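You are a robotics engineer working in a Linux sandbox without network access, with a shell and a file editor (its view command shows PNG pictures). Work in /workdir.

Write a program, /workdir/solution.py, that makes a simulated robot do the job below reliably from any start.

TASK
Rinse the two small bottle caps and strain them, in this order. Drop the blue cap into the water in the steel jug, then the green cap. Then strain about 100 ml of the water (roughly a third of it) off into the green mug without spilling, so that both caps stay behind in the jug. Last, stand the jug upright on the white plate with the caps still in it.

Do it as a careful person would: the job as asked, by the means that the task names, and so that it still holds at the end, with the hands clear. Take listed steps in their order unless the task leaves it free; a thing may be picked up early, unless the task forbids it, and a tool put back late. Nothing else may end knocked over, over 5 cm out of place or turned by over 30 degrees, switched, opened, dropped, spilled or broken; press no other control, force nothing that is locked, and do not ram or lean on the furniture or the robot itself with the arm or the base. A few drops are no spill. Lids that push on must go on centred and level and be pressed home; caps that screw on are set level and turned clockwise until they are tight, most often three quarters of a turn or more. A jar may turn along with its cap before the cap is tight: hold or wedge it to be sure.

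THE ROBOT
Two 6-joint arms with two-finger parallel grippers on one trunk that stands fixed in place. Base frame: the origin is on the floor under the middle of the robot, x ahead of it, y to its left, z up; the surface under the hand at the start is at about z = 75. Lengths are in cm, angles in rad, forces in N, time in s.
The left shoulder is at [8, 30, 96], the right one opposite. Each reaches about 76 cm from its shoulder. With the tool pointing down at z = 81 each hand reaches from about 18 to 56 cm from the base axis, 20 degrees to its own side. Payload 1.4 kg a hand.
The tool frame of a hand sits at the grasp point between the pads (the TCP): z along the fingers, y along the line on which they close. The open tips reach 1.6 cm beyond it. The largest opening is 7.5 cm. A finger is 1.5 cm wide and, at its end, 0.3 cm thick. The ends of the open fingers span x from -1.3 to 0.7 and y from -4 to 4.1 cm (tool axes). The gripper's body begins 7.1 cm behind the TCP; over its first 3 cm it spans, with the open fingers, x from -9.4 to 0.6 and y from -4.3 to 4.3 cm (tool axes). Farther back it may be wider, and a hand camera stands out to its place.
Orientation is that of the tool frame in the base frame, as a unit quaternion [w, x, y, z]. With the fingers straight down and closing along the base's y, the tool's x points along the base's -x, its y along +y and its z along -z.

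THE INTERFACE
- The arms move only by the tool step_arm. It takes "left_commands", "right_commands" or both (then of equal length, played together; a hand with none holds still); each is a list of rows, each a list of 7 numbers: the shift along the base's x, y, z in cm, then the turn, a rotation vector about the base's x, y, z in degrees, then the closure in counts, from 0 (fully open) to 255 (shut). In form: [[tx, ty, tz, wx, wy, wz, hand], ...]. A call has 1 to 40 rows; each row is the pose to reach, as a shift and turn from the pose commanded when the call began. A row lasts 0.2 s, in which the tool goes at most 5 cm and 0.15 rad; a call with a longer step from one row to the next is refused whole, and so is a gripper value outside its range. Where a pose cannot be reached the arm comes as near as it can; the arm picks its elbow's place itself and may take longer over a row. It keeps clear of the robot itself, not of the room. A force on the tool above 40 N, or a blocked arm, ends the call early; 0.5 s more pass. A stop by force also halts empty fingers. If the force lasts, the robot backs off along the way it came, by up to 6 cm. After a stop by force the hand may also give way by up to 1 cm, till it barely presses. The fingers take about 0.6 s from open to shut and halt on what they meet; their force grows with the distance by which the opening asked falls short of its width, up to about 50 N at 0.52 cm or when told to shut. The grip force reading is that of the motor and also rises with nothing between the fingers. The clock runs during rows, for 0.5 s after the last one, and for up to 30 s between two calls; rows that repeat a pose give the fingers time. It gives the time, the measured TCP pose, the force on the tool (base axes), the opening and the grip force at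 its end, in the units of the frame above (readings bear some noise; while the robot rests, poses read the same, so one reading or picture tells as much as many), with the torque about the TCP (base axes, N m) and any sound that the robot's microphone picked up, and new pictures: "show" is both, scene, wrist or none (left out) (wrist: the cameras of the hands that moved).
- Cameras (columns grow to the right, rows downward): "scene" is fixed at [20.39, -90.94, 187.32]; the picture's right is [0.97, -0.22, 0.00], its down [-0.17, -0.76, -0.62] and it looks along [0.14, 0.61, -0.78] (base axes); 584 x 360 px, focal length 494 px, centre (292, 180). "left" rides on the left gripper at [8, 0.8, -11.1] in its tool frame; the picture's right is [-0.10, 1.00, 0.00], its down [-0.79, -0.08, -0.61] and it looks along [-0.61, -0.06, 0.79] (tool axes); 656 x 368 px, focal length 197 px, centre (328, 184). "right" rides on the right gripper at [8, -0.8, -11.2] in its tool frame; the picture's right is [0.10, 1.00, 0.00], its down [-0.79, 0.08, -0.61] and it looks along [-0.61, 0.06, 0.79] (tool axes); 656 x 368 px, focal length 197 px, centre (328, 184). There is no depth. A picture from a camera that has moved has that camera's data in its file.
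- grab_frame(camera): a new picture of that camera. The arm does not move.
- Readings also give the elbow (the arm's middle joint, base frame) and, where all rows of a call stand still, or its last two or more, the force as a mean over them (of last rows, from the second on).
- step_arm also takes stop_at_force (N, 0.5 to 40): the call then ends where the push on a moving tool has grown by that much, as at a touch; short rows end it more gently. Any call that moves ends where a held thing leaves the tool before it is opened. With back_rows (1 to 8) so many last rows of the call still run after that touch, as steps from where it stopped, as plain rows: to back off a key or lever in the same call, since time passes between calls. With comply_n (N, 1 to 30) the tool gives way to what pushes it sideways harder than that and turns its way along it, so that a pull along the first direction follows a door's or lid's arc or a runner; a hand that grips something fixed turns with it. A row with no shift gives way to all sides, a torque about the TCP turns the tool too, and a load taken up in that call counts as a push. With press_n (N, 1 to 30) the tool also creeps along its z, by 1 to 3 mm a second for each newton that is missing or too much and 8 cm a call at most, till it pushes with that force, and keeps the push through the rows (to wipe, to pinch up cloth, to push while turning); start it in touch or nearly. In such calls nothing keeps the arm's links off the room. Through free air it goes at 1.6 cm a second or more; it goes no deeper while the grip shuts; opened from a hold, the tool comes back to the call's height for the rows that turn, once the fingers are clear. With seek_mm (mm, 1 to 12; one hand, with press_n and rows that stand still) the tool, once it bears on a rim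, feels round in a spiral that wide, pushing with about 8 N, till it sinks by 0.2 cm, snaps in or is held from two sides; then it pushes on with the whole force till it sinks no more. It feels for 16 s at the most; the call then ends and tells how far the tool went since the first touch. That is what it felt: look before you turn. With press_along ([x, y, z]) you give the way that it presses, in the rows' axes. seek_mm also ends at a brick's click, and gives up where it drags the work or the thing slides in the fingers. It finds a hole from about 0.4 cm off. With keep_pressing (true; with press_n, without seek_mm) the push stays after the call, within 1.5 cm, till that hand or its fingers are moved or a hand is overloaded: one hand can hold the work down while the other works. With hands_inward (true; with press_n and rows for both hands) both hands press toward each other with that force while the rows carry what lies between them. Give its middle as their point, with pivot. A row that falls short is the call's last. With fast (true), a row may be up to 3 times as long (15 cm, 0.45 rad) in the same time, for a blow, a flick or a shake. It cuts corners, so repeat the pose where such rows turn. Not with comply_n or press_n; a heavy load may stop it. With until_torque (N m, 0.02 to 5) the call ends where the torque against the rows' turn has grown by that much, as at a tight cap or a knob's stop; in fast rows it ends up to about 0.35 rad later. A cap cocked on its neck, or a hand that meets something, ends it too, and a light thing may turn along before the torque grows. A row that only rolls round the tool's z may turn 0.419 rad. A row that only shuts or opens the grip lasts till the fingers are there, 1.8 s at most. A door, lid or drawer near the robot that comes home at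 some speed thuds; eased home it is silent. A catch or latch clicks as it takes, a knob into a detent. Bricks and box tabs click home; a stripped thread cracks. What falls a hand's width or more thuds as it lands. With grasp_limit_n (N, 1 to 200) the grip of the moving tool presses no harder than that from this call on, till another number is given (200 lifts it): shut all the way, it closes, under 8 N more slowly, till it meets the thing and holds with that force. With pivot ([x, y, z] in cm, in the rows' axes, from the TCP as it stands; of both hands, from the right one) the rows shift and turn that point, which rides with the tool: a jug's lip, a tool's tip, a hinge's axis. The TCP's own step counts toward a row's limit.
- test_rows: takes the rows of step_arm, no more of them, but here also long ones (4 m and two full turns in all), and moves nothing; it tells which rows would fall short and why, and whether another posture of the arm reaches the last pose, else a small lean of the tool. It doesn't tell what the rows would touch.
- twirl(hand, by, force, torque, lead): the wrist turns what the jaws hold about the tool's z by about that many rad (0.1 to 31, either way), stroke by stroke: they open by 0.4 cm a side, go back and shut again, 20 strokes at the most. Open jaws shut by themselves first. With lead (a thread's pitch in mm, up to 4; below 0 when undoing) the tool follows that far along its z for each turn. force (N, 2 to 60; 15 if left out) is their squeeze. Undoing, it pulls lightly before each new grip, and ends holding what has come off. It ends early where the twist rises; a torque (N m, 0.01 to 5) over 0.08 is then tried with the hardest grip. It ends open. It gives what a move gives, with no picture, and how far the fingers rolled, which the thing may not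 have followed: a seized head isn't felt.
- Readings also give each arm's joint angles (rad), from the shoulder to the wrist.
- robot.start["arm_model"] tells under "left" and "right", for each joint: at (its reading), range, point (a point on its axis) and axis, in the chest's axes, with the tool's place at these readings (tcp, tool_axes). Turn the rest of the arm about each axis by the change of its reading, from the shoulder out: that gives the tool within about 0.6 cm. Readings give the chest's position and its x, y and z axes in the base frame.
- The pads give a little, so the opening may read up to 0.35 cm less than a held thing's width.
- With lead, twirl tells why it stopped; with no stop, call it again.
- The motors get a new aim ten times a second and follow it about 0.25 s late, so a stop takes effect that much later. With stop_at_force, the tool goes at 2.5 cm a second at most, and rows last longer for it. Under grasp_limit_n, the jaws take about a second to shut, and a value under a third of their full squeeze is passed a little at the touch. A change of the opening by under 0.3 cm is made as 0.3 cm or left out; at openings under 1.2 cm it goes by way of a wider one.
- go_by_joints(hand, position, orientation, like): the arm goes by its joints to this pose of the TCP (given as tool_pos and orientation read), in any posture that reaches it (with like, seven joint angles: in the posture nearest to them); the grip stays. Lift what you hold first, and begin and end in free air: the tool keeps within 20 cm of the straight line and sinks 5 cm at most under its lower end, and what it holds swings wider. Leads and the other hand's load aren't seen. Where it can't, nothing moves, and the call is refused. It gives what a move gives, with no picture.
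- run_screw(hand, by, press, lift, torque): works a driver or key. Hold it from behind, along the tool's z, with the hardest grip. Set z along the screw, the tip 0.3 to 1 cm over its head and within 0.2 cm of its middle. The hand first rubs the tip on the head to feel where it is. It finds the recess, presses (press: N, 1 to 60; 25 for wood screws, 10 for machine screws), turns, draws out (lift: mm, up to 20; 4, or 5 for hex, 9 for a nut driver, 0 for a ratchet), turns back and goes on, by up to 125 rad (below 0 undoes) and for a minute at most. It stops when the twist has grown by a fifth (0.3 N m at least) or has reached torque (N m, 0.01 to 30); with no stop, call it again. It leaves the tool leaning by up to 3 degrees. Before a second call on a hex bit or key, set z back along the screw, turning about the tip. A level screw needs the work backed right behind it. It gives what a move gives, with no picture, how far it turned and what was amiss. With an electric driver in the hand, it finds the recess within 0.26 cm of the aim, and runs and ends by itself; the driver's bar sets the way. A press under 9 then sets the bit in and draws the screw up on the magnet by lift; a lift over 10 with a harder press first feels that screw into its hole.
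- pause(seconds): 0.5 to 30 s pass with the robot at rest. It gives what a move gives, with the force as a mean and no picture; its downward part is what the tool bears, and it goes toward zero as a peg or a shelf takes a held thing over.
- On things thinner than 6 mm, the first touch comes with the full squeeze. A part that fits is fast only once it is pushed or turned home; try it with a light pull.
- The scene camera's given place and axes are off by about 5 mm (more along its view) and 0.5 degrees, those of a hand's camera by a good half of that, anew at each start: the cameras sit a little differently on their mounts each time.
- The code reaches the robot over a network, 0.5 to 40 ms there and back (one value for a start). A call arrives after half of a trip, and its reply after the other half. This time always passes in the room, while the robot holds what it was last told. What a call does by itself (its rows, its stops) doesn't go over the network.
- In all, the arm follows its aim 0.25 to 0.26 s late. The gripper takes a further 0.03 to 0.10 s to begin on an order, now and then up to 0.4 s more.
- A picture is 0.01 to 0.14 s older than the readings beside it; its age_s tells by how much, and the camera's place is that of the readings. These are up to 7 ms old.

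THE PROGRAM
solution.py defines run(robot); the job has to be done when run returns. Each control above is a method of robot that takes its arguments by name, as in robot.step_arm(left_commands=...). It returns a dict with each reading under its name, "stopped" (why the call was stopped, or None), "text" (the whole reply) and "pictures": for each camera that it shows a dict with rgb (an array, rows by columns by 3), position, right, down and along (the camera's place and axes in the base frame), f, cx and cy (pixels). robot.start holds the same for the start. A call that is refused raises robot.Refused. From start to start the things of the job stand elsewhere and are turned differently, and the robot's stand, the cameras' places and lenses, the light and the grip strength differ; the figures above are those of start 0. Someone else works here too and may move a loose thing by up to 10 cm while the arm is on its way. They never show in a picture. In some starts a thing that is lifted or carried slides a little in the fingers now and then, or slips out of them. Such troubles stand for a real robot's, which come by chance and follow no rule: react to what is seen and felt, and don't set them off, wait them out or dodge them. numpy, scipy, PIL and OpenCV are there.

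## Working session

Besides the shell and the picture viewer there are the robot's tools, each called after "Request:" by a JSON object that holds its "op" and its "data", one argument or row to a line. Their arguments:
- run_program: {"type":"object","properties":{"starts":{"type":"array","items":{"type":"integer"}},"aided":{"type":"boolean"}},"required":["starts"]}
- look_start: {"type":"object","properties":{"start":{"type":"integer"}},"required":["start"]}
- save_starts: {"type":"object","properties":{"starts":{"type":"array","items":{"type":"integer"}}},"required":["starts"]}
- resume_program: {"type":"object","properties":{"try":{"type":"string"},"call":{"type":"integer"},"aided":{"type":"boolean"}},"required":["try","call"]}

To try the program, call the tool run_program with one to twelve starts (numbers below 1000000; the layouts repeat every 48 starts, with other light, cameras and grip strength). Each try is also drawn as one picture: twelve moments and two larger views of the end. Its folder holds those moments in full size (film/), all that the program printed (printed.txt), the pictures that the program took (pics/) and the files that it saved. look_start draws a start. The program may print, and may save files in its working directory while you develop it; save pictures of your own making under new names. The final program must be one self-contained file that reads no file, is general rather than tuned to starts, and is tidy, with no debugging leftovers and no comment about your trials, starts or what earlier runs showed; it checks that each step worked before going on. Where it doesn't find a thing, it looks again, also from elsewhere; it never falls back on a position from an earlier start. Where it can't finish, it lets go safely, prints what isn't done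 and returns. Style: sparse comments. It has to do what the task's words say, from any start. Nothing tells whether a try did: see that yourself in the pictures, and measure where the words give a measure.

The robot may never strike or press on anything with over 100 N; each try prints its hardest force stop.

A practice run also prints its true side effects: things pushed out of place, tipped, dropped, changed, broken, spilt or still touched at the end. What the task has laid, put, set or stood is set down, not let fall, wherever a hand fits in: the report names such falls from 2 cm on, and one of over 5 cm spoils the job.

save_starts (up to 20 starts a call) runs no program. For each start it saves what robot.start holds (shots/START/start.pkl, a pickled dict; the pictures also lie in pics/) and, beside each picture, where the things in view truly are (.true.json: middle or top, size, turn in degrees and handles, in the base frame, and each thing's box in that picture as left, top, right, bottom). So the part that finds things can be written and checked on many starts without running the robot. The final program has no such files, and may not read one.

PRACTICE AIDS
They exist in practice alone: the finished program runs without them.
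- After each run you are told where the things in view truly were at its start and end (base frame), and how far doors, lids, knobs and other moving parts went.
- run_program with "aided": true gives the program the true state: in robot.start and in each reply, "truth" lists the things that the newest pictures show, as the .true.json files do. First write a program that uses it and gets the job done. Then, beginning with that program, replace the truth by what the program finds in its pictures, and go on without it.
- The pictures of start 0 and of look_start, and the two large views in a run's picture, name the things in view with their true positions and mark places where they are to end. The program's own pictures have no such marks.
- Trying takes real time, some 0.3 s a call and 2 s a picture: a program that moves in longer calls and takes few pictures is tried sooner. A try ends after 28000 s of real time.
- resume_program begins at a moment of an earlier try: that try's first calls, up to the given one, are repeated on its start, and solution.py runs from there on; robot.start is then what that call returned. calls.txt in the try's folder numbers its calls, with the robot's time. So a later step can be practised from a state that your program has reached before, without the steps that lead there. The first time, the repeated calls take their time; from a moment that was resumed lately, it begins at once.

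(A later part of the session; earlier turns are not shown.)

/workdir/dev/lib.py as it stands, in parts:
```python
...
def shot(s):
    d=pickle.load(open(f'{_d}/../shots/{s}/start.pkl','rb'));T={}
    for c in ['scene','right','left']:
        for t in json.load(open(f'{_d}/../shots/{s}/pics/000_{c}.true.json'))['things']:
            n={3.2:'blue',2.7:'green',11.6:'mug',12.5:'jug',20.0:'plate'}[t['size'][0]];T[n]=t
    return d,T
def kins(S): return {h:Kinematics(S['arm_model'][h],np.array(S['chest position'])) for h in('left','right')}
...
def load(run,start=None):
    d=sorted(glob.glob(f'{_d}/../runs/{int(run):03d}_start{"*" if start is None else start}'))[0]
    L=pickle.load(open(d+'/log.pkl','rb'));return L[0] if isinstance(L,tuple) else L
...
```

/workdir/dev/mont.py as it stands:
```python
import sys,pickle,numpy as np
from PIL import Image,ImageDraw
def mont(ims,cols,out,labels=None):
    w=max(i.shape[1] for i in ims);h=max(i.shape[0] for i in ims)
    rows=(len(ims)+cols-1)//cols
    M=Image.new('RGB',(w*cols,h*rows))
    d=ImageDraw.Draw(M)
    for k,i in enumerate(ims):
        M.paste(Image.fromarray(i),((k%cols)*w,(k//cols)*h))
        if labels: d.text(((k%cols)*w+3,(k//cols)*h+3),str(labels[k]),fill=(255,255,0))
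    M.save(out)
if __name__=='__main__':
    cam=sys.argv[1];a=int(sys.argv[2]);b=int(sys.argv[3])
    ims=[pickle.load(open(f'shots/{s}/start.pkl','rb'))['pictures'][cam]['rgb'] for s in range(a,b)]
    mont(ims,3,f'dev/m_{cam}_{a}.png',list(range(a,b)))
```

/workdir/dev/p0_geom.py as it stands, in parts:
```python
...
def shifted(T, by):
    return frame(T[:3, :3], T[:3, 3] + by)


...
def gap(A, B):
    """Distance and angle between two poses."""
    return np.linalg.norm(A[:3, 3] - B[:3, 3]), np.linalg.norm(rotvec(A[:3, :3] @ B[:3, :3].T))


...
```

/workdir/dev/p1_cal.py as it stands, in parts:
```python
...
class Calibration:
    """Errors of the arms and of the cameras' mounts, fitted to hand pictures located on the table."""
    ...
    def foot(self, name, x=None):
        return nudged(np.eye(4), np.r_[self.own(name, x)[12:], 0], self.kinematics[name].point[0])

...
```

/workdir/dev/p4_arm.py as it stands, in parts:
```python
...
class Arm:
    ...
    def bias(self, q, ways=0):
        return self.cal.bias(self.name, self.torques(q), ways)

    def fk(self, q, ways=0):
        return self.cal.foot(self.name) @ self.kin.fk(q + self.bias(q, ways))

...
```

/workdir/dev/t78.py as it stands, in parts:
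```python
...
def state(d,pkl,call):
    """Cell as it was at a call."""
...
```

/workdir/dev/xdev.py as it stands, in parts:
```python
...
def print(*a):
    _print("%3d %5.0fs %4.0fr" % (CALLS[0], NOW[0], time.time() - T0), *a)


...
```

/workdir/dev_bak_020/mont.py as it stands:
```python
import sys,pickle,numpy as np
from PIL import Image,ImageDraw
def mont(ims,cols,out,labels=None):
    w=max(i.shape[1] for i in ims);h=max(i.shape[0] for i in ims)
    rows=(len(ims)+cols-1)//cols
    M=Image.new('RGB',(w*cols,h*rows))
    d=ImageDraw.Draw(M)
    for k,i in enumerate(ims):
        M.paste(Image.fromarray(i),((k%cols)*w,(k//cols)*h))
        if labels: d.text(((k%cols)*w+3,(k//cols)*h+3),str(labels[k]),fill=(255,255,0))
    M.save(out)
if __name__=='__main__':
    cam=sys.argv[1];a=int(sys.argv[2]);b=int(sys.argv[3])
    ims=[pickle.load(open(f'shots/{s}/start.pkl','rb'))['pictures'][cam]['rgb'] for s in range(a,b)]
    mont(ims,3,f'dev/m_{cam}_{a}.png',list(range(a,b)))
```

```bash
cd /workdir; cat > dev/t80.py <<'E'
import sys,re,glob;sys.path.insert(0,'dev')
from lib import *
K=kins(shot(0)[0])
rows=[]
for d in sorted(glob.glob('runs/02[1-9]_*')):
    try: L,M=pickle.load(open(d+'/log.pkl','rb'))
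    except Exception as e: continue
    bl={int(l.split()[0]) for l in open(d+'/printed.txt') if '[ ' in l and 'blocked' in l}
    prev={}
    for m in M:
        if m.get('cmd') is None: continue
        k=K[m['arm']];Q=k.fk(m['q']);C=k.fk(m['cmd'])
        if m['arm'] in prev:
            C0,Q0=prev[m['arm']]
            le=gap(C,Q)
            if le[0]>3.8 or m['call'] in bl:
                rows.append((d[5:],m['call'],m['call'] in bl,gap(C0,Q0)[0],le[0],np.degrees(le[1]),gap(C0,C)[0],gap(Q0,Q)[0],gap(Q0,C)[0],m['load'],np.degrees(abs(m['cmd']-m['q']).max())))
        prev[m['arm']]=(Q if m['call'] in bl else C,Q)
print(len(rows))
def show(r): print('%-14s %4d %5s lead0 %.1f lead1 %.1f %4.1f deg cmd %5.1f moved %5.1f  way %5.1f load %.2f dq %.1f'%r)
print('blocked');[show(r) for r in rows if r[2]]
print('not blocked, little progress');[show(r) for r in sorted((r for r in rows if not r[2] and r[7]<0.3*r[8]),key=lambda r:-r[4])[:25]]
print('not blocked, growth');[show(r) for r in sorted((r for r in rows if not r[2] and r[4]-r[3]>1.5),key=lambda r:r[7]/r[6])[:25]]
E
python3 dev/t80.py
```

```text
214
blocked
021_start31     108  True lead0 0.8 lead1 7.3 11.5 deg cmd   8.2 moved   0.2  way   7.4 load 0.48 dq 6.1
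021_start31     115  True lead0 13.3 lead1 15.7 25.5 deg cmd   1.9 moved   0.8  way  15.0 load 0.48 dq 13.9
021_start31     121  True lead0 19.1 lead1 21.6 33.9 deg cmd   1.7 moved   0.9  way  20.9 load 0.48 dq 16.9
021_start31     127  True lead0 25.4 lead1 28.0 44.1 deg cmd   2.0 moved   0.8  way  27.3 load 0.48 dq 24.7
021_start31     134  True lead0 33.4 lead1 35.6 56.7 deg cmd   1.5 moved   0.8  way  34.9 load 0.48 dq 45.0
021_start31     140  True lead0 39.1 lead1 41.7 66.7 deg cmd   1.8 moved   1.0  way  40.8 load 0.48 dq 80.4
022_start30     116  True lead0 9.8 lead1 18.2 10.4 deg cmd   8.0 moved   2.1  way  17.5 load 0.48 dq 18.5
023_start31     110  True lead0 5.4 lead1 6.5 10.0 deg cmd   0.8 moved   0.3  way   6.2 load 0.00 dq 5.0
024_start31     109  True lead0 0.7 lead1 4.7  6.9 deg cmd  10.0 moved   4.7  way   9.3 load 0.48 dq 3.1
025_start31     110  True lead0 4.9 lead1 11.0 18.5 deg cmd   2.8 moved   3.7  way   7.5 load 0.48 dq 10.9
025_start31     111  True lead0 0.0 lead1 6.2  9.6 deg cmd   5.8 moved   0.5  way   5.8 load 0.48 dq 4.9
026_start23     119  True lead0 0.5 lead1 8.8 15.0 deg cmd   9.5 moved   1.3  way   9.2 load 0.48 dq 9.8
026_start23     140  True lead0 0.3 lead1 8.4 15.1 deg cmd   9.0 moved   1.5  way   8.6 load 0.48 dq 10.2
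026_start23     163  True lead0 0.6 lead1 7.9 14.7 deg cmd   9.1 moved   1.7  way   8.6 load 0.48 dq 10.4
026_start23     187  True lead0 0.9 lead1 7.4 14.1 deg cmd   8.8 moved   1.9  way   7.8 load 0.48 dq 10.4
026_start23     208  True lead0 0.5 lead1 7.8 14.4 deg cmd   8.6 moved   1.7  way   8.2 load 0.48 dq 9.5
026_start23     232  True lead0 0.2 lead1 7.7 14.5 deg cmd   8.1 moved   1.5  way   8.0 load 0.48 dq 9.9
026_start23     254  True lead0 0.6 lead1 7.5 14.5 deg cmd   8.5 moved   1.8  way   8.0 load 0.48 dq 10.4
027_start23     103  True lead0 0.0 lead1 4.5  7.8 deg cmd   4.6 moved   1.8  way   4.6 load 0.48 dq 5.2
027_start23     105  True lead0 3.8 lead1 9.3 16.9 deg cmd   5.7 moved   1.0  way   9.5 load 0.48 dq 11.8
027_start23     106  True lead0 0.0 lead1 4.1  7.6 deg cmd   3.9 moved   1.0  way   3.9 load 0.48 dq 5.8
027_start23     107  True lead0 0.0 lead1 5.0  8.3 deg cmd   4.4 moved   0.6  way   4.4 load 0.48 dq 5.1
027_start23     108  True lead0 0.0 lead1 5.5  9.6 deg cmd   5.0 moved   0.6  way   5.0 load 0.48 dq 6.4
not blocked, little progress
021_start31     139 False lead0 37.2 lead1 39.1 61.6 deg cmd   2.3 moved   0.5  way  39.5 load 0.48 dq 64.4
021_start31     137 False lead0 0.0 lead1 37.2 58.5 deg cmd  37.5 moved   0.4  way  37.5 load 0.48 dq 53.9
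021_start31     133 False lead0 31.8 lead1 33.4 52.4 deg cmd   1.8 moved   0.4  way  33.6 load 0.48 dq 40.0
021_start31     132 False lead0 29.7 lead1 31.8 49.2 deg cmd   2.4 moved   0.4  way  32.1 load 0.48 dq 35.4
021_start31     130 False lead0 0.0 lead1 29.7 45.9 deg cmd  30.1 moved   0.5  way  30.1 load 0.48 dq 30.5
021_start31     126 False lead0 23.6 lead1 25.4 39.0 deg cmd   2.1 moved   0.6  way  25.7 load 0.48 dq 21.7
021_start31     124 False lead0 0.0 lead1 23.6 35.9 deg cmd  23.9 moved   0.4  way  23.9 load 0.48 dq 19.2
021_start31     120 False lead0 16.8 lead1 19.1 29.5 deg cmd   2.8 moved   0.5  way  19.5 load 0.48 dq 13.8
021_start31     118 False lead0 0.0 lead1 16.8 26.2 deg cmd  17.4 moved   1.9  way  17.4 load 0.48 dq 12.3
021_start31     114 False lead0 11.5 lead1 13.3 20.4 deg cmd   2.2 moved   0.5  way  13.7 load 0.48 dq 10.0
021_start31     113 False lead0 9.1 lead1 11.5 17.5 deg cmd   2.5 moved   0.1  way  11.5 load 0.48 dq 8.3
022_start30     115 False lead0 9.1 lead1 9.8 10.8 deg cmd   0.8 moved   0.4  way   9.8 load 0.48 dq 6.3
022_start30     114 False lead0 8.2 lead1 9.1 11.1 deg cmd   0.8 moved   0.3  way   9.0 load 0.48 dq 5.8
021_start7      177 False lead0 4.3 lead1 8.9 21.5 deg cmd   4.9 moved   0.7  way   9.3 load 0.00 dq 14.8
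022_start30     113 False lead0 7.5 lead1 8.2 10.6 deg cmd   0.8 moved   0.3  way   8.2 load 0.48 dq 5.8
022_start30     117 False lead0 0.0 lead1 8.0  5.8 deg cmd   8.0 moved   2.1  way   8.0 load 0.48 dq 8.9
022_start30     112 False lead0 6.6 lead1 7.5  9.5 deg cmd   0.8 moved   0.4  way   7.4 load 0.48 dq 5.3
022_start30     111 False lead0 5.9 lead1 6.6  8.1 deg cmd   0.8 moved   0.3  way   6.6 load 0.48 dq 4.7
026_start12     140 False lead0 6.0 lead1 6.4 11.1 deg cmd   1.3 moved   0.9  way   7.3 load 0.48 dq 6.6
023_start31     113 False lead0 6.2 lead1 6.2  9.2 deg cmd   0.0 moved   0.1  way   6.2 load 0.00 dq 4.3
023_start31     112 False lead0 0.8 lead1 6.2  9.1 deg cmd   7.4 moved   0.4  way   6.6 load 0.00 dq 4.3
023_start31     102 False lead0 0.9 lead1 6.2  9.4 deg cmd   7.4 moved   0.4  way   6.6 load 0.00 dq 4.7
022_start30     101 False lead0 5.4 lead1 6.2  9.1 deg cmd   1.0 moved   0.2  way   6.3 load 0.48 dq 3.4
021_start30     110 False lead0 6.1 lead1 6.1  9.5 deg cmd   1.2 moved   1.1  way   7.2 load 0.48 dq 4.1
023_start31     115 False lead0 1.0 lead1 6.1  9.4 deg cmd   7.4 moved   0.3  way   6.4 load 0.00 dq 5.1
not blocked, growth
021_start31     137 False lead0 0.0 lead1 37.2 58.5 deg cmd  37.5 moved   0.4  way  37.5 load 0.48 dq 53.9
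021_start31     124 False lead0 0.0 lead1 23.6 35.9 deg cmd  23.9 moved   0.4  way  23.9 load 0.48 dq 19.2
021_start31     130 False lead0 0.0 lead1 29.7 45.9 deg cmd  30.1 moved   0.5  way  30.1 load 0.48 dq 30.5
023_start31     100 False lead0 0.9 lead1 5.6  8.3 deg cmd   6.6 moved   0.2  way   5.7 load 0.00 dq 3.9
023_start31      96 False lead0 0.9 lead1 3.9  5.8 deg cmd   4.9 moved   0.2  way   4.1 load 0.00 dq 2.5
021_start20     265 False lead0 0.8 lead1 5.1  7.0 deg cmd   6.1 moved   0.2  way   5.3 load 0.37 dq 2.6
023_start31     115 False lead0 1.0 lead1 6.1  9.4 deg cmd   7.4 moved   0.3  way   6.4 load 0.00 dq 5.1
021_start30     278 False lead0 0.3 lead1 5.8  8.1 deg cmd   6.0 moved   0.3  way   6.0 load 0.37 dq 4.0
021_start31     113 False lead0 9.1 lead1 11.5 17.5 deg cmd   2.5 moved   0.1  way  11.5 load 0.48 dq 8.3
023_start31     102 False lead0 0.9 lead1 6.2  9.4 deg cmd   7.4 moved   0.4  way   6.6 load 0.00 dq 4.7
023_start31     112 False lead0 0.8 lead1 6.2  9.1 deg cmd   7.4 moved   0.4  way   6.6 load 0.00 dq 4.3
023_start31      98 False lead0 0.8 lead1 4.6  7.2 deg cmd   5.7 moved   0.3  way   5.0 load 0.00 dq 3.7
021_start3      273 False lead0 0.6 lead1 5.2  7.3 deg cmd   5.9 moved   0.4  way   5.4 load 0.39 dq 3.1
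021_start20     108 False lead0 0.9 lead1 4.9  7.7 deg cmd   6.1 moved   0.4  way   5.2 load 0.48 dq 3.2
021_start30     108 False lead0 0.7 lead1 5.4  7.6 deg cmd   6.3 moved   0.4  way   5.7 load 0.48 dq 3.1
021_start30     140 False lead0 0.6 lead1 4.9  7.6 deg cmd   5.9 moved   0.4  way   5.3 load 0.48 dq 3.3
021_start13     111 False lead0 0.5 lead1 4.8  7.9 deg cmd   5.6 moved   0.4  way   5.2 load 0.48 dq 3.0
021_start20     233 False lead0 0.5 lead1 4.5  7.6 deg cmd   5.4 moved   0.5  way   5.0 load 0.37 dq 3.5
021_start3      145 False lead0 0.4 lead1 5.5  9.4 deg cmd   6.2 moved   0.6  way   5.9 load 0.48 dq 5.2
021_start13     233 False lead0 0.3 lead1 4.5  7.5 deg cmd   5.1 moved   0.5  way   5.0 load 0.37 dq 3.5
021_start31     118 False lead0 0.0 lead1 16.8 26.2 deg cmd  17.4 moved   1.9  way  17.4 load 0.48 dq 12.3
021_start30     211 False lead0 0.6 lead1 4.1  6.9 deg cmd   4.9 moved   0.5  way   4.3 load 0.46 dq 2.5
021_start7      251 False lead0 2.0 lead1 4.9 10.9 deg cmd   6.6 moved   0.9  way   5.6 load 0.00 dq 5.4
021_start7      177 False lead0 4.3 lead1 8.9 21.5 deg cmd   4.9 moved   0.7  way   9.3 load 0.00 dq 14.8
021_start31     132 False lead0 29.7 lead1 31.8 49.2 deg cmd   2.4 moved   0.4  way  32.1 load 0.48 dq 35.4
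```

```bash
cd /workdir; cat > dev/t80.py <<'E'
import sys,re,glob;sys.path.insert(0,'dev')
from lib import *
K=kins(shot(0)[0])
rows=[]
for d in sorted(glob.glob('runs/02[3-9]_*')):
    try: L,M=pickle.load(open(d+'/log.pkl','rb'))
    except Exception as e: continue
    bl={int(l.split()[0]) for l in open(d+'/printed.txt') if '[ ' in l and 'blocked' in l}
    prev={}
    for m in M:
        if m.get('cmd') is None: continue
        k=K[m['arm']];Q=k.fk(m['q']);C=k.fk(m['cmd'])
        if m['arm'] in prev:
            C0,Q0=prev[m['arm']]
            le=gap(C,Q)
            if le[0]>3.8 or m['call'] in bl:
                u=C[:3,3]-C0[:3,3]
                rows.append((d[5:],m['call'],m['call'] in bl,gap(C0,Q0)[0],le[0],np.degrees(le[1]),gap(C0,C)[0],gap(Q0,Q)[0],(Q[:3,3]-Q0[:3,3])@u/(u@u+1e-6),m['load'],np.degrees(m['cmd']-m['q']).round(1),m['q'].round(2)))
        prev[m['arm']]=(Q if m['call'] in bl else C,Q)
print(len(rows))
def show(r): print('%-12s %3d %5s lead0 %.1f lead1 %.1f %4.1f deg cmd %4.1f moved %4.1f part %5.2f load %.2f dq %s q %s'%r)
print('blocked');[show(r) for r in rows if r[2]]
print('not blocked, little progress');[show(r) for r in sorted((r for r in rows if not r[2] and r[8]<0.4),key=lambda r:-r[4])[:36]]
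E
python3 dev/t80.py; ls dev/x1*.py; cat runs/027_start23/calls.txt | tail -12 | cut -c1-250
```

```text
75
blocked
023_start31  110  True lead0 5.4 lead1 6.5 10.0 deg cmd  0.8 moved  0.3 part -0.36 load 0.00 dq [ 0.2 -3.  -1.9 -5.  -0.5 -0.4] q [ 0.73  0.75  1.77 -0.35  1.29 -0.37]
024_start31  109  True lead0 0.7 lead1 4.7  6.9 deg cmd 10.0 moved  4.7 part  0.46 load 0.48 dq [-0.  -2.1 -1.7 -3.1 -0.4 -0.1] q [ 0.73  0.66  1.75 -0.31  1.26 -0.38]
025_start31  110  True lead0 4.9 lead1 11.0 18.5 deg cmd  2.8 moved  3.7 part -0.96 load 0.48 dq [ -0.1  -4.4  -2.9 -10.9  -2.2  -0.4] q [ 0.73  0.67  1.75 -0.13  1.29 -0.37]
025_start31  111  True lead0 0.0 lead1 6.2  9.6 deg cmd  5.8 moved  0.5 part -0.06 load 0.48 dq [-0.1 -4.4 -0.2 -4.9 -1.6 -0.2] q [ 0.73  0.68  1.76 -0.15  1.3  -0.38]
026_start23  119  True lead0 0.5 lead1 8.8 15.0 deg cmd  9.5 moved  1.3 part  0.05 load 0.48 dq [ 0.  -3.3 -1.9 -9.8 -1.6  0.4] q [ 0.7   0.68  1.93 -0.61  1.28 -0.13]
026_start23  140  True lead0 0.3 lead1 8.4 15.1 deg cmd  9.0 moved  1.5 part  0.04 load 0.48 dq [ -0.   -2.8  -2.  -10.2  -1.5   0.2] q [ 0.7   0.64  2.01 -0.64  1.26 -0.14]
026_start23  163  True lead0 0.6 lead1 7.9 14.7 deg cmd  9.1 moved  1.7 part  0.09 load 0.48 dq [ -0.3  -2.3  -1.9 -10.4  -1.   -0. ] q [ 0.71  0.58  2.11 -0.7   1.32 -0.11]
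026_start23  187  True lead0 0.9 lead1 7.4 14.1 deg cmd  8.8 moved  1.9 part  0.07 load 0.48 dq [  0.1  -1.5  -2.2 -10.4  -0.8   0.3] q [ 0.69  0.54  2.17 -0.71  1.28 -0.13]
026_start23  208  True lead0 0.5 lead1 7.8 14.4 deg cmd  8.6 moved  1.7 part  0.07 load 0.48 dq [ 0.  -2.3 -2.5 -9.5 -1.3 -0.1] q [ 0.65  0.51  2.24 -0.74  1.2  -0.18]
026_start23  232  True lead0 0.2 lead1 7.7 14.5 deg cmd  8.1 moved  1.5 part  0.05 load 0.48 dq [ 0.1 -2.5 -2.1 -9.9 -1.6  0. ] q [ 0.68  0.46  2.33 -0.79  1.29 -0.13]
026_start23  254  True lead0 0.6 lead1 7.5 14.5 deg cmd  8.5 moved  1.8 part  0.07 load 0.48 dq [  0.2  -2.2  -1.9 -10.4  -0.9   0.2] q [ 0.69  0.4   2.43 -0.83  1.32 -0.1 ]
027_start23  103  True lead0 0.0 lead1 4.5  7.8 deg cmd  4.6 moved  1.8 part  0.10 load 0.48 dq [-0.2 -1.6 -1.1 -5.2 -0.4  0.3] q [ 0.7   0.67  1.96 -0.65  1.27 -0.15]
027_start23  105  True lead0 3.8 lead1 9.3 16.9 deg cmd  5.7 moved  1.0 part  0.05 load 0.48 dq [  0.   -2.8  -2.2 -11.8  -1.5   0. ] q [ 0.7   0.61  1.95 -0.5   1.29 -0.14]
027_start23  106  True lead0 0.0 lead1 4.1  7.6 deg cmd  3.9 moved  1.0 part -0.01 load 0.48 dq [-0.  -1.9  0.1 -5.8 -0.6  0.1] q [ 0.7   0.66  1.96 -0.6   1.28 -0.15]
027_start23  107  True lead0 0.0 lead1 5.0  8.3 deg cmd  4.4 moved  0.6 part -0.12 load 0.48 dq [-0.1 -2.5 -0.6 -5.1 -1.   0. ] q [ 0.7   0.66  1.96 -0.6   1.29 -0.15]
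027_start23  108  True lead0 0.0 lead1 5.5  9.6 deg cmd  5.0 moved  0.6 part -0.10 load 0.48 dq [ 0.1 -2.3 -1.  -6.4 -0.9  0.3] q [ 0.7   0.65  1.97 -0.57  1.29 -0.15]
not blocked, little progress
025_start31  104 False lead0 0.7 lead1 6.8 10.1 deg cmd 10.7 moved  3.3 part  0.30 load 0.48 dq [-0.  -3.2 -2.2 -4.7 -0.8  0.1] q [ 0.73  0.68  1.75 -0.27  1.28 -0.38]
023_start31  113 False lead0 6.2 lead1 6.2  9.2 deg cmd  0.0 moved  0.1 part  0.00 load 0.00 dq [ 0.1 -2.8 -2.  -4.3 -0.9  0. ] q [ 0.74  0.75  1.77 -0.36  1.3  -0.38]
023_start31  112 False lead0 0.8 lead1 6.2  9.1 deg cmd  7.4 moved  0.4 part  0.05 load 0.00 dq [ 0.1 -2.8 -2.  -4.3 -0.6  0. ] q [ 0.74  0.75  1.77 -0.36  1.3  -0.38]
023_start31  102 False lead0 0.9 lead1 6.2  9.4 deg cmd  7.4 moved  0.4 part  0.05 load 0.00 dq [ 0.2 -2.8 -1.8 -4.7 -0.5 -0.1] q [ 0.73  0.75  1.77 -0.35  1.29 -0.37]
023_start31  115 False lead0 1.0 lead1 6.1  9.4 deg cmd  7.4 moved  0.3 part  0.04 load 0.00 dq [ 0.2 -2.8 -1.5 -5.1 -0.7  0. ] q [ 0.73  0.75  1.76 -0.35  1.3  -0.38]
026_start12  139 False lead0 0.4 lead1 6.0 10.5 deg cmd  8.9 moved  2.8 part  0.29 load 0.48 dq [ 0.2 -2.3 -1.7 -6.1 -0.7 -0.7] q [ 0.65  0.67  1.96 -0.55  1.21 -0.06]
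025_start31  112 False lead0 0.0 lead1 5.9  9.5 deg cmd  6.4 moved  2.4 part  0.15 load 0.00 dq [ 0.1  3.9 -0.1  5.7  1.1 -0.1] q [ 0.73  0.75  1.78 -0.37  1.27 -0.37]
026_start1   208 False lead0 0.5 lead1 5.6 14.7 deg cmd  6.0 moved  2.0 part  0.11 load 0.00 dq [ 1.   2.9  1.9  4.4 12.1 -0.4] q [-0.27  0.02  2.79 -0.13  0.48 -1.12]
023_start31  100 False lead0 0.9 lead1 5.6  8.3 deg cmd  6.6 moved  0.2 part  0.03 load 0.00 dq [ 0.3 -2.6 -1.7 -3.9 -0.  -0.2] q [ 0.73  0.75  1.77 -0.36  1.28 -0.37]
023_start31  109 False lead0 4.7 lead1 5.4  8.3 deg cmd  0.8 moved  0.1 part  0.12 load 0.00 dq [ 0.3 -2.5 -1.4 -4.2 -0.4 -0.3] q [ 0.73  0.75  1.77 -0.35  1.29 -0.37]
026_start26  139 False lead0 4.4 lead1 4.8  9.1 deg cmd  0.3 moved  0.2 part  0.10 load 0.48 dq [ 0.1 -1.8 -0.9 -6.4 -0.3  0.1] q [ 0.58  0.45  2.37 -0.8   1.25 -0.14]
026_start1   138 False lead0 0.8 lead1 4.7  9.4 deg cmd  6.7 moved  1.9 part  0.21 load 0.00 dq [0.4 3.2 1.3 3.4 5.2 0.1] q [ 0.28  0.41  2.26 -0.19  0.66 -0.84]
023_start31  108 False lead0 3.9 lead1 4.7  6.9 deg cmd  0.8 moved  0.1 part  0.13 load 0.00 dq [ 0.2 -2.1 -1.5 -3.1 -0.3 -0.3] q [ 0.73  0.75  1.78 -0.36  1.29 -0.37]
026_start26  213 False lead0 4.2 lead1 4.7  7.4 deg cmd  0.3 moved  0.1 part -0.19 load 0.48 dq [-0.  -1.5 -0.8 -5.1  0.1  0.3] q [ 0.78  1.22  0.81 -0.05  1.55  0.  ]
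023_start31   98 False lead0 0.8 lead1 4.6  7.2 deg cmd  5.7 moved  0.3 part  0.06 load 0.00 dq [ 0.2 -2.3 -1.1 -3.7 -0.  -0.4] q [ 0.73  0.75  1.77 -0.35  1.28 -0.37]
027_start23  109 False lead0 0.0 lead1 4.5  7.4 deg cmd  4.7 moved  2.0 part  0.13 load 0.00 dq [ 0.   2.8 -0.1  4.7  0.1 -0.4] q [ 0.71  0.74  1.96 -0.77  1.27 -0.14]
026_start1   185 False lead0 4.7 lead1 4.4  8.8 deg cmd  0.7 moved  0.2 part  0.25 load 0.48 dq [ 0.2 -1.  -1.7 -6.1 -0.9 -0.3] q [ 0.45  0.15  2.57 -0.5   1.16 -0.31]
026_start12  236 False lead0 4.4 lead1 4.2  7.2 deg cmd  0.7 moved  0.4 part  0.40 load 0.37 dq [ 0.3 -2.  -0.2 -4.9  0.3 -0.5] q [-0.09  0.77  1.55 -0.17  1.57 -0.04]
026_start0   136 False lead0 2.2 lead1 4.1  7.9 deg cmd  1.5 moved  1.1 part -0.18 load 0.48 dq [-0.2 -0.5 -2.1 -5.   1.6  0.3] q [ 0.33 -0.08  2.83 -0.5   1.95  0.28]
026_start26  211 False lead0 4.4 lead1 3.9  6.6 deg cmd  0.7 moved  0.3 part  0.39 load 0.48 dq [ 0.1 -1.1 -0.8 -4.7  0.4  0.4] q [ 0.78  1.21  0.81 -0.06  1.54  0.  ]
023_start31  107 False lead0 3.1 lead1 3.9  5.9 deg cmd  0.8 moved  0.0 part -0.00 load 0.00 dq [ 0.2 -1.9 -1.3 -2.6 -0.3 -0.3] q [ 0.73  0.75  1.78 -0.36  1.29 -0.37]
023_start31   96 False lead0 0.9 lead1 3.9  5.8 deg cmd  4.9 moved  0.2 part  0.03 load 0.00 dq [ 0.2 -1.9 -1.3 -2.5 -0.  -0.2] q [ 0.73  0.75  1.78 -0.36  1.28 -0.37]
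dev/x1.py
dev/x10.py
dev/x11.py
dev/x12.py
dev/x13.py
dev/x14.py
116 280.6 s step_arm
117 281.5 s step_arm
118 283.0 s step_arm
119 285.4 s step_arm
120 288.6 s step_arm
121 290.3 s step_arm
122 292.7 s step_arm
123 295.1 s step_arm
124 297.1 s step_arm
125 299.6 s step_arm
126 304.5 s step_arm
127 306.8 s step_arm
```

```bash
cd /workdir; cat dev/x12.py dev/x13.py; cut -c1-200 runs/023_start31/printed.txt | head -40;  cut -c1-200 runs/025_start31/printed.txt | head -30
```

```text
def run(robot):
    cell = restore(robot, "/workdir/runs/014_start2/s1.pkl")
    L, M = pickle.load(open("/workdir/runs/014_start2/log.pkl", "rb"))
    cell.things = dict(L[38]["things"])
    for h, a in cell.arms.items():
        a.ways = [m for m in M if m["arm"] == h and m["call"] <= 104][-1]["ways"]
    jug = Jug(cell)
    arm = jug.arm = cell.arms["right"]
    grip = jug.grip = HANDLE_GRIPS[1]
    J = cell.things["jug"]
    T = J @ grip.pose
    jug.in_hand = inverse(J) @ arm.pose

    def see(what):
        jug.update()
        arm.look()
        t = TRUTH["jug"]
        print(what, len(LOG) - 1, jt(cell.things["jug"]), t.get("foot_top_z"), t.get("handles"), arm.width)

    try:
        arm.jaws(0)
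        see("shut")
        arm.load_at = apply(inverse(grip.pose), [0, 0, 4])
        arm.through([shifted(T, UP * z) for z in np.linspace(0, 0.8, 8)], load=0.48)
        arm.line(shifted(T, UP * jug.LIFT), 0.7)
        arm.settle(shifted(T, UP * jug.LIFT), 0.3)
        see("lifted")
        places = [standing((48, 6), rad(-130), 3.5), standing((46, -4), rad(-170), 3.5), standing((44, 6), rad(160), 3.5)]
        for k in range(14):
            jug.carry(places[[0, 1, 2, 1][k % 4]])
            see("carried")
    finally:
        save()


def run(robot):
    cell = restore(robot, "/workdir/runs/021_start31/s2.pkl")
    arm = cell.arms["left"]
    M = {m["call"]: m for m in pickle.load(open("/workdir/runs/021_start31/log.pkl", "rb"))[1]}
    arm.cmd, arm.closure, arm.load, arm.ways = arm.kin.fk(M[107]["cmd"]), 255, 0.0, M[107]["ways"]
    C0, C1 = arm.kin.fk(M[107]["cmd"]), arm.kin.fk(M[108]["cmd"])
    full = np.r_[C1[:3, 3] - C0[:3, 3], rotvec(C1[:3, :3] @ C0[:3, :3].T)]

    def go(tag, f, n, still=0):
        Q0 = arm.kin.fk(arm.q)
        G = frame(rot(full[3:] * f) @ C0[:3, :3], C0[:3, 3] + full[:3] * f)
        by = np.r_[G[:3, 3] - arm.cmd[:3, 3], np.degrees(rotvec(G[:3, :3] @ arm.cmd[:3, :3].T))]
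        rows = [[*(by * min(i, n) / n).tolist(), 255] for i in range(1, n + still + 1)]
        stopped = arm.step(rows)
        Q = arm.kin.fk(arm.q)
        print(tag, f, n, still, "moved", Q[:3, 3] - Q0[:3, 3], "lag %.1f cm %.1f deg" % (gap(arm.cmd, Q)[0], np.degrees(gap(arm.cmd, Q)[1])), arm.reading("force"), arm.width, TRUTH["jug"]["centre"], stopped)
        if stopped:
            arm.cmd = shifted(Q, UP * 0.2)
        return stopped

    for f in (0.5, 0.6, 0.7, 0.8, 0.9):
        if go("one call", f, 8, 5):
            break
        go("back", 0, 4, 1)
    go("back", 0, 4, 1)
    for g in (0.3, 0.5, 0.6, 0.7, 0.8, 0.9):
        if go("steps", g, 1, 3):
            break
    go("back", 0, 4, 1)
    go("no still", 0.9, 4, 0)
    go("still", 0.9, 1, 5)
    go("back", 0, 4, 1)
    go("slow", 0.9, 30, 0)
    go("back", 0, 4, 1)
    go("through", 1.4, 10, 1)
    save()
 94   247s  402r one call 0.5 8 5 moved [-0.03 -0.17  0.18] lag 3.1 cm 4.6 deg [0.5, -1.2, -4.1] 1.25 [46.9, -12.1, 80.5] None
 95   248s  408r back 0 4 1 moved [-0.07  0.08 -0.18] lag 0.9 cm 1.2 deg [-1.0, 0.3, 1.5] 1.25 [46.9, -12.1, 80.5] None
 96   251s  420r one call 0.6 8 5 moved [ 0.08 -0.03  0.14] lag 4.0 cm 5.8 deg [2.0, -1.9, -6.1] 1.25 [46.9, -12.1, 80.5] None
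 97   253s  426r back 0 4 1 moved [-0.06  0.06 -0.17] lag 0.8 cm 1.2 deg [0.5, -0.3, 2.0] 1.25 [46.9, -12.1, 80.5] None
 98   256s  438r one call 0.7 8 5 moved [ 0.09 -0.11  0.28] lag 4.7 cm 7.2 deg [1.7, -0.3, -5.9] 1.25 [47.0, -12.1, 80.5] None
 99   257s  444r back 0 4 1 moved [-0.06  0.09 -0.24] lag 0.9 cm 1.0 deg [-2.0, 0.7, 2.7] 1.25 [47.0, -12.1, 80.5] None
100   260s  454r one call 0.8 8 5 moved [ 0.02 -0.04  0.16] lag 5.6 cm 8.3 deg [0.3, 0.1, -6.8] 1.25 [46.9, -12.1, 80.5] None
101   262s  459r back 0 4 1 moved [-0.07  0.08 -0.15] lag 0.9 cm 1.1 deg [-1.2, 0.4, 1.3] 1.25 [46.9, -12.0, 80.5] None
102   265s  471r one call 0.9 8 5 moved [ 0.17 -0.13  0.32] lag 6.2 cm 9.4 deg [2.5, -0.4, -6.7] 1.25 [47.0, -12.1, 80.6] None
103   267s  478r back 0 4 1 moved [-0.1   0.19 -0.33] lag 0.9 cm 1.1 deg [0.6, 0.0, 2.5] 1.25 [47.0, -12.1, 80.5] None
104   268s  483r back 0 4 1 moved [-0.03 -0.02  0.  ] lag 0.9 cm 1.1 deg [-0.4, -0.8, 2.5] 1.25 [47.0, -12.1, 80.5] None
105   269s  488r steps 0.3 1 3 moved [0.04 0.01 0.05] lag 1.6 cm 2.6 deg [0.6, -1.6, -3.2] 1.25 [47.0, -12.1, 80.5] None
106   271s  492r steps 0.5 1 3 moved [ 0.02 -0.08  0.07] lag 3.1 cm 4.8 deg [1.4, -1.6, -5.5] 1.25 [47.0, -12.1, 80.5] None
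107   272s  496r steps 0.6 1 3 moved [ 0.03  0.02 -0.  ] lag 4.0 cm 5.9 deg [3.2, -1.8, -4.8] 1.25 [47.0, -12.0, 80.5] None
108   273s  500r steps 0.7 1 3 moved [ 0.02 -0.02  0.11] lag 4.7 cm 7.0 deg [2.9, -2.4, -6.5] 1.25 [47.0, -12.0, 80.5] None
109   275s  505r steps 0.8 1 3 moved [ 0.07 -0.02  0.08] lag 5.4 cm 8.3 deg [1.7, -1.1, -6.7] 1.25 [47.0, -12.1, 80.5] None
110   276s  511r    [ None stopped in row 4 (left hand): the arm was blocked; the commanded pose is now the measured one ]
110   276s  511r steps 0.9 1 3 moved [-0.2   0.03 -0.26] lag 6.5 cm 10.0 deg [0.3, -0.5, -1.3] 1.25 [47.0, -12.0, 80.6] stopped in row 4 (left hand): the arm was blocked; the commanded pose is now the
111   278s  517r back 0 4 1 moved [ 0.03  0.03 -0.11] lag 0.8 cm 0.9 deg [-1.5, 0.9, 3.9] 1.25 [47.0, -12.0, 80.5] None
112   279s  523r no still 0.9 4 0 moved [ 0.06 -0.18  0.35] lag 6.2 cm 9.2 deg [3.0, -1.4, -9.2] 1.25 [47.0, -12.1, 80.5] None
113   281s  530r still 0.9 1 5 moved [ 0.05  0.04 -0.01] lag 6.2 cm 9.2 deg [1.8, -0.4, -7.7] 1.25 [47.1, -12.0, 80.6] None
114   282s  537r back 0 4 1 moved [ 0.01  0.14 -0.19] lag 1.0 cm 1.1 deg [-1.2, 0.4, 2.9] 1.25 [47.1, -12.0, 80.5] None
115   289s  562r slow 0.9 30 0 moved [ 0.09 -0.12  0.28] lag 6.1 cm 9.5 deg [5.1, -3.3, -7.5] 1.25 [47.1, -12.1, 80.6] None
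116   290s  570r back 0 4 1 moved [-0.05  0.11 -0.36] lag 0.9 cm 0.9 deg [-1.0, 2.0, 3.0] 1.25 [47.1, -12.0, 80.5] None
117   293s  592r through 1.4 10 1 moved [ 2.02 -2.3   5.66] lag 4.2 cm 6.1 deg [0.2, 0.6, -4.1] 1.48 [48.5, -13.5, 81.8] None
 94   251s   77r over up [0.14 0.24 3.39] lag 4.8 cm 8.4 deg [0.3, -1.3, -2.5] 1.21 true [47.1, -12.2, 84.2] yaw 116.0 tilt 0 (call 94)
 96   255s  104r down up [-0.14 -0.1  -0.02] lag 1.0 cm 1.6 deg [-1.5, 1.7, 2.8] 1.21 true [46.8, -12.3, 80.5] yaw 116.0 tilt 0 (call 96)
 97   256s  107r    relax left lead [ 0.01 -0.05 -0.21] went [-0.01 -0.01  0.  ] [-0.4, 0.4, 1.5] true [46.8, -12.3, 80.5] yaw 115.0 tilt 0 (call 97)
102   262s  120r true [46.8, -12.3, 80.5] yaw 115.0 tilt 0 (call 102)
103   263s  125r    shut left 1.21 49.8
104   266s  140r    off left [-0.1   0.3  -0.84] 1.0 deg load 0.48
104   266s  140r plain up [-0.1   0.3   2.66] lag 6.8 cm 10.1 deg [-0.5, 0.1, -10.7] 1.21 true [46.9, -12.3, 83.6] yaw 116.0 tilt 0 (call 104)
106   271s  162r down up [-0.36  0.18 -0.07] lag 0.3 cm 0.5 deg [0.2, 0.5, 0.7] 1.21 true [46.6, -12.1, 80.6] yaw 116.0 tilt 1 (call 106)
107   272s  167r    relax left lead [ 0.37 -0.42  0.89] went [ 0.01 -0.   -0.01] [0.5, 0.5, 2.1] true [46.6, -12.1, 80.6] yaw 116.0 tilt 1 (call 107)
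108   276s  184r over up [0.15 0.19 3.46] lag 4.9 cm 8.6 deg [-0.3, 0.6, -3.3] 1.21 true [47.2, -12.3, 84.4] yaw 116.0 tilt 0 (call 108)
109   278s  193r still up [-0.12 -0.01  3.45] lag 4.9 cm 8.7 deg [0.6, -0.4, -3.0] 1.21 true [47.0, -12.5, 84.5] yaw 116.0 tilt 1 (call 109)
110   279s  203r    [ None stopped in row 4 (left hand): the arm was blocked; the commanded pose is now the measured one ]
110   279s  203r the left arm was stopped: stopped in row 4 (left hand): the arm was blocked; the commanded pose is now the measured one
110   279s  203r up up [-1.98  2.06  1.02] lag 0.0 cm 0.0 deg [-0.3, 0.2, -2.3] 1.21 true [45.1, -10.4, 81.6] yaw 117.0 tilt 8 (call 110)
111   282s  222r    [ None stopped in row 6 (left hand): the arm was blocked; the commanded pose is now the measured one ]
111   282s  222r the left arm was stopped: stopped in row 6 (left hand): the arm was blocked; the commanded pose is now the measured one
111   282s  222r still up [-1.74  2.14  0.54] lag 0.0 cm 0.0 deg [-0.8, 0.3, -1.7] 1.21 true [45.4, -10.3, 81.1] yaw 117.0 tilt 7 (call 111)
112   287s  251r down up [-0.26  0.22 -0.39] lag 5.9 cm 9.5 deg [-4.8, 4.6, 9.5] 1.21 true [46.9, -12.1, 80.5] yaw 116.0 tilt 1 (call 112)
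113   290s  262r    relax left lead [-1.75  1.76 -4.46] went [ 0.22 -0.04  0.17] [-2.2, 2.2, 0.9] true [47.0, -12.1, 80.5] yaw 116.0 tilt 1 (call 113)
```

```bash
cd /workdir; cat dev/t78.py | head -40; cat > dev/t81.py <<'E'
import sys,re,glob;sys.path.insert(0,'dev')
from t78 import *
for d,pk,src,calls in (('runs/026_start23','s2','runs/026_start23',[118,119]),('runs/026_start23','s2','runs/027_start23',[102,103,104]),('runs/021_start31','s2','runs/023_start31',[100,102,109,110,112]),('runs/026_start12','s2','runs/026_start12',[139,140]),('runs/026_start26','s2','runs/026_start26',[138,139,213])):
    cell=state(d,pk,None) if 0 else None
    S=pickle.load(open(d+'/'+pk+'.pkl','rb'))
    K=kins(S['start']);print(src,S['start']['chest position'])
    c=Calibration(K);c.x=S['cal']['x']
    for m in pickle.load(open(src+'/log.pkl','rb'))[1]:
        if m['call'] in calls:
            k=K[m['arm']];Q=k.fk(m['q']);C=k.fk(m['cmd'])
            T=c.foot(m['arm'])@k.fk(m['q']+c.bias(m['arm'],m['all'],m['ways']))
            print(m['call'],m['arm'],'read',Q[:3,3],'true-read',T[:3,3]-Q[:3,3],'lead read %.1f true %.1f'%(gap(C,Q)[0],gap(C,T)[0]),'%.1f %.1f deg'%(np.degrees(gap(C,Q)[1]),np.degrees(gap(C,T)[1])))
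E
python3 dev/t81.py
```

```text
import sys;sys.path.insert(0,'dev')
from lib import *
import types
def state(d,pkl,call):
    """Cell as it was at a call."""
    L,M=pickle.load(open(d+'/log.pkl','rb'));S=pickle.load(open(pkl,'rb'))
    st=dict(shot(int(d.split('start')[1])%48)[0]);st.update(S['start'])
    cell=Cell(types.SimpleNamespace(start=st));cell.last=dict(st);c=cell.calibration;c.x=S['cal']['x'];cell.brink=S['brink']
    for h,a in cell.arms.items():
        a.__dict__.update(S['arms'][h]);ms=[m for m in M if m['arm']==h and m['call']<=call]
        if ms:
            m=ms[-1];cell.last[h+'_joint angles']=np.insert(m['q'],2,0);cell.last[h+'_gripper_width']=m['width'];a.ways=m['ways'];a.load=m['load']
    e=[e for e in L if e['calls']<=call][-1];cell.things=dict(e['things'])
    return cell,e
if __name__=='__main__':
    cell,e=state('runs/024_start31','runs/021_start31/s2.pkl',197);arm=cell.arms['right'];jug=Jug(cell);jug.arm=arm;jug.grip=HANDLE_GRIPS[1]
    J=cell.things['jug'];jug.as_taken=inverse(J)@arm.pose;jug.update=lambda:None
    print(arm.q,cell.arms['left'].pose[:3,3],J[:3,3],np.degrees(bearing(J[:3,0])),{n:T[:2,3] for n,T in cell.things.items()})
    c,G=cheapest(jug.plate_options(arm,jug.in_hand),'x');print(c,G[:3,3],np.degrees(bearing(G[:3,0])))
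    import lib
    r0=lib.route
    def rt(start,goal,weights,slack,detour):
        print(start,goal,[round(slack(x),1) for x in np.linspace(start,goal,30)])
        dice=np.random.default_rng(0);print(np.mean([slack(detour(dice))>0 for _ in range(200)]))
        r=r0(start,goal,weights,slack,detour);print(r);return r
    lib.route=rt
    jug.carry(shifted(G,UP*3.5))
runs/026_start23 [0.01, 0.0, 96.01]
118 right read [46.37 10.11 83.98] true-read [-0.17 -1.56 -3.21] lead read 0.5 true 3.3 1.2 6.0 deg
119 right read [45.75  9.25 84.72] true-read [-0.59 -1.76 -3.37] lead read 8.8 true 12.6 15.0 22.7 deg
runs/027_start23 [0.01, 0.0, 96.01]
102 right read [46.56 10.12 84.05] true-read [-0.29 -1.7  -3.54] lead read 5.0 true 8.9 7.3 14.7 deg
103 right read [45.3   9.04 84.61] true-read [-0.56 -1.73 -3.39] lead read 4.5 true 8.3 7.8 15.5 deg
104 right read [45.33  8.82 84.83] true-read [-0.59 -1.74 -3.36] lead read 3.8 true 7.6 6.5 14.2 deg
runs/023_start31 [0.0, 0.01, 96.0]
100 left read [ 46.02 -10.1   82.2 ] true-read [-1.81  1.   -1.36] lead read 5.6 true 7.8 8.3 16.5 deg
102 left read [ 46.11 -10.16  82.38] true-read [-1.8   0.99 -1.37] lead read 6.2 true 8.4 9.4 17.3 deg
109 left read [ 46.16 -10.08  82.36] true-read [-1.8   0.99 -1.37] lead read 5.4 true 7.6 8.3 16.4 deg
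110 left read [ 45.96 -10.05  82.1 ] true-read [-1.8   1.   -1.35] lead read 6.5 true 8.7 10.0 18.0 deg
112 left read [ 46.06 -10.2   82.35] true-read [-1.8   0.99 -1.38] lead read 6.2 true 8.4 9.1 17.0 deg
runs/026_start12 [0.01, 0.0, 96.0]
139 right read [45.23  7.02 83.26] true-read [0.01 0.04 0.06] lead read 6.0 true 6.0 10.5 9.3 deg
140 right read [45.47  7.25 84.1 ] true-read [-0.    0.05  0.06] lead read 6.4 true 6.3 11.1 9.9 deg
runs/026_start26 [0.02, -0.01, 96.01]
138 right read [41.83 -0.47 84.66] true-read [-0.71 -0.38 -0.48] lead read 4.4 true 5.3 8.6 9.9 deg
139 right read [41.97 -0.62 84.58] true-read [-0.71 -0.38 -0.47] lead read 4.8 true 5.6 9.1 10.4 deg
213 right read [56.8  20.51 85.76] true-read [-0.84 -0.31 -1.11] lead read 4.7 true 6.0 7.4 9.3 deg
```

```bash
cd /workdir; cat > dev/t81.py <<'E'
import sys,re,glob,os;sys.path.insert(0,'dev')
from t78 import *
rows=[]
for src in sorted(glob.glob('runs/02[3-9]_*')+glob.glob('runs/03*')):
    d={'023':'runs/021_start31','024':'runs/021_start31','025':'runs/021_start31','027':'runs/026_start23'}.get(src[5:8],src)
    if not os.path.exists(d+'/s2.pkl') or not os.path.exists(src+'/log.pkl'): continue
    S=pickle.load(open(d+'/s2.pkl','rb'));K=kins(S['start'])
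    c=Calibration(K);c.x=S['cal']['x'];off=np.zeros(3)
    t=S['truth']['plate'];off[:2]=S['things']['plate'][:2,3]-np.array(t['centre'][:2])
    bl={int(l.split()[0]) for l in open(src+'/printed.txt') if '[ ' in l and 'blocked' in l};prev={}
    for m in pickle.load(open(src+'/log.pkl','rb'))[1]:
        if m.get('cmd') is None: continue
        k=K[m['arm']];Q=k.fk(m['q']);C=k.fk(m['cmd'])
        T=shifted(c.foot(m['arm'])@k.fk(m['q']+c.bias(m['arm'],m['all'],m['ways'])),-off)
        if m['arm'] in prev and gap(C,T)[0]>7.0 and m['width']<2:
            C0,T0=prev[m['arm']];u=C[:3,3]-C0[:3,3]
            rows.append((src[5:],m['call'],m['call'] in bl,gap(C,Q)[0],gap(C,T)[0],gap(C0,C)[0],gap(T0,T)[0],gap(T0,T)[0]/(gap(C0,C)[0]+1e-3),(T[:3,3]-T0[:3,3])@u/(u@u+1e-6),off[:2]))
        prev[m['arm']]=(Q if m['call'] in bl else C,T)
for r in rows: print('%-12s %3d %5s read %.1f true %.1f cmd %4.1f moved %4.1f ratio %5.2f part %5.2f off %s'%r)
E
python3 dev/t81.py
```

```text
023_start31  100 False read 5.6 true 7.6 cmd  6.6 moved  0.2 ratio  0.03 part  0.02 off [-0.87 -0.55]
023_start31  102 False read 6.2 true 8.2 cmd  7.4 moved  0.4 ratio  0.05 part  0.05 off [-0.87 -0.55]
023_start31  109 False read 5.4 true 7.5 cmd  0.8 moved  0.1 ratio  0.13 part  0.12 off [-0.87 -0.55]
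023_start31  110  True read 6.5 true 8.6 cmd  0.8 moved  0.3 ratio  0.39 part -0.35 off [-0.87 -0.55]
023_start31  112 False read 6.2 true 8.3 cmd  7.4 moved  0.4 ratio  0.05 part  0.05 off [-0.87 -0.55]
023_start31  113 False read 6.2 true 8.3 cmd  0.0 moved  0.1 ratio 66.10 part  0.00 off [-0.87 -0.55]
023_start31  115 False read 6.1 true 8.2 cmd  7.4 moved  0.3 ratio  0.04 part  0.04 off [-0.87 -0.55]
024_start31  109  True read 4.7 true 7.3 cmd 10.0 moved  4.1 ratio  0.41 part  0.40 off [-0.87 -0.55]
025_start31  104 False read 6.8 true 9.4 cmd 10.7 moved  2.8 ratio  0.27 part  0.25 off [-0.87 -0.55]
025_start31  108 False read 4.9 true 7.4 cmd  9.5 moved  3.6 ratio  0.38 part  0.36 off [-0.87 -0.55]
025_start31  109 False read 4.9 true 7.5 cmd  0.6 moved  0.3 ratio  0.55 part  0.55 off [-0.87 -0.55]
025_start31  110  True read 11.0 true 13.4 cmd  2.8 moved  3.7 ratio  1.31 part -0.90 off [-0.87 -0.55]
025_start31  111  True read 6.2 true 8.6 cmd  5.8 moved  0.5 ratio  0.09 part -0.07 off [-0.87 -0.55]
026_start23  119  True read 8.8 true 12.2 cmd  9.5 moved  1.6 ratio  0.17 part  0.02 off [-1.34 -0.33]
026_start23  140  True read 8.4 true 11.8 cmd  9.0 moved  1.9 ratio  0.21 part  0.02 off [-1.34 -0.33]
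026_start23  163  True read 7.9 true 11.3 cmd  9.1 moved  1.9 ratio  0.21 part  0.06 off [-1.34 -0.33]
026_start23  187  True read 7.4 true 10.7 cmd  8.8 moved  2.3 ratio  0.26 part  0.05 off [-1.34 -0.33]
026_start23  208  True read 7.8 true 10.9 cmd  8.6 moved  1.9 ratio  0.22 part  0.05 off [-1.34 -0.33]
026_start23  232  True read 7.7 true 10.9 cmd  8.1 moved  1.9 ratio  0.24 part  0.03 off [-1.34 -0.33]
026_start23  254  True read 7.5 true 10.7 cmd  8.5 moved  2.2 ratio  0.26 part  0.05 off [-1.34 -0.33]
027_start23  103  True read 4.5 true 7.9 cmd  4.6 moved  2.0 ratio  0.44 part  0.13 off [-1.34 -0.33]
027_start23  104 False read 3.8 true 7.3 cmd  3.9 moved  0.3 ratio  0.09 part  0.05 off [-1.34 -0.33]
027_start23  105  True read 9.3 true 12.6 cmd  5.7 moved  1.2 ratio  0.21 part  0.07 off [-1.34 -0.33]
027_start23  106  True read 4.1 true 7.6 cmd  3.9 moved  1.2 ratio  0.30 part -0.02 off [-1.34 -0.33]
027_start23  107  True read 5.0 true 8.4 cmd  4.4 moved  0.6 ratio  0.13 part -0.12 off [-1.34 -0.33]
027_start23  108  True read 5.5 true 8.9 cmd  5.0 moved  0.6 ratio  0.13 part -0.10 off [-1.34 -0.33]
```

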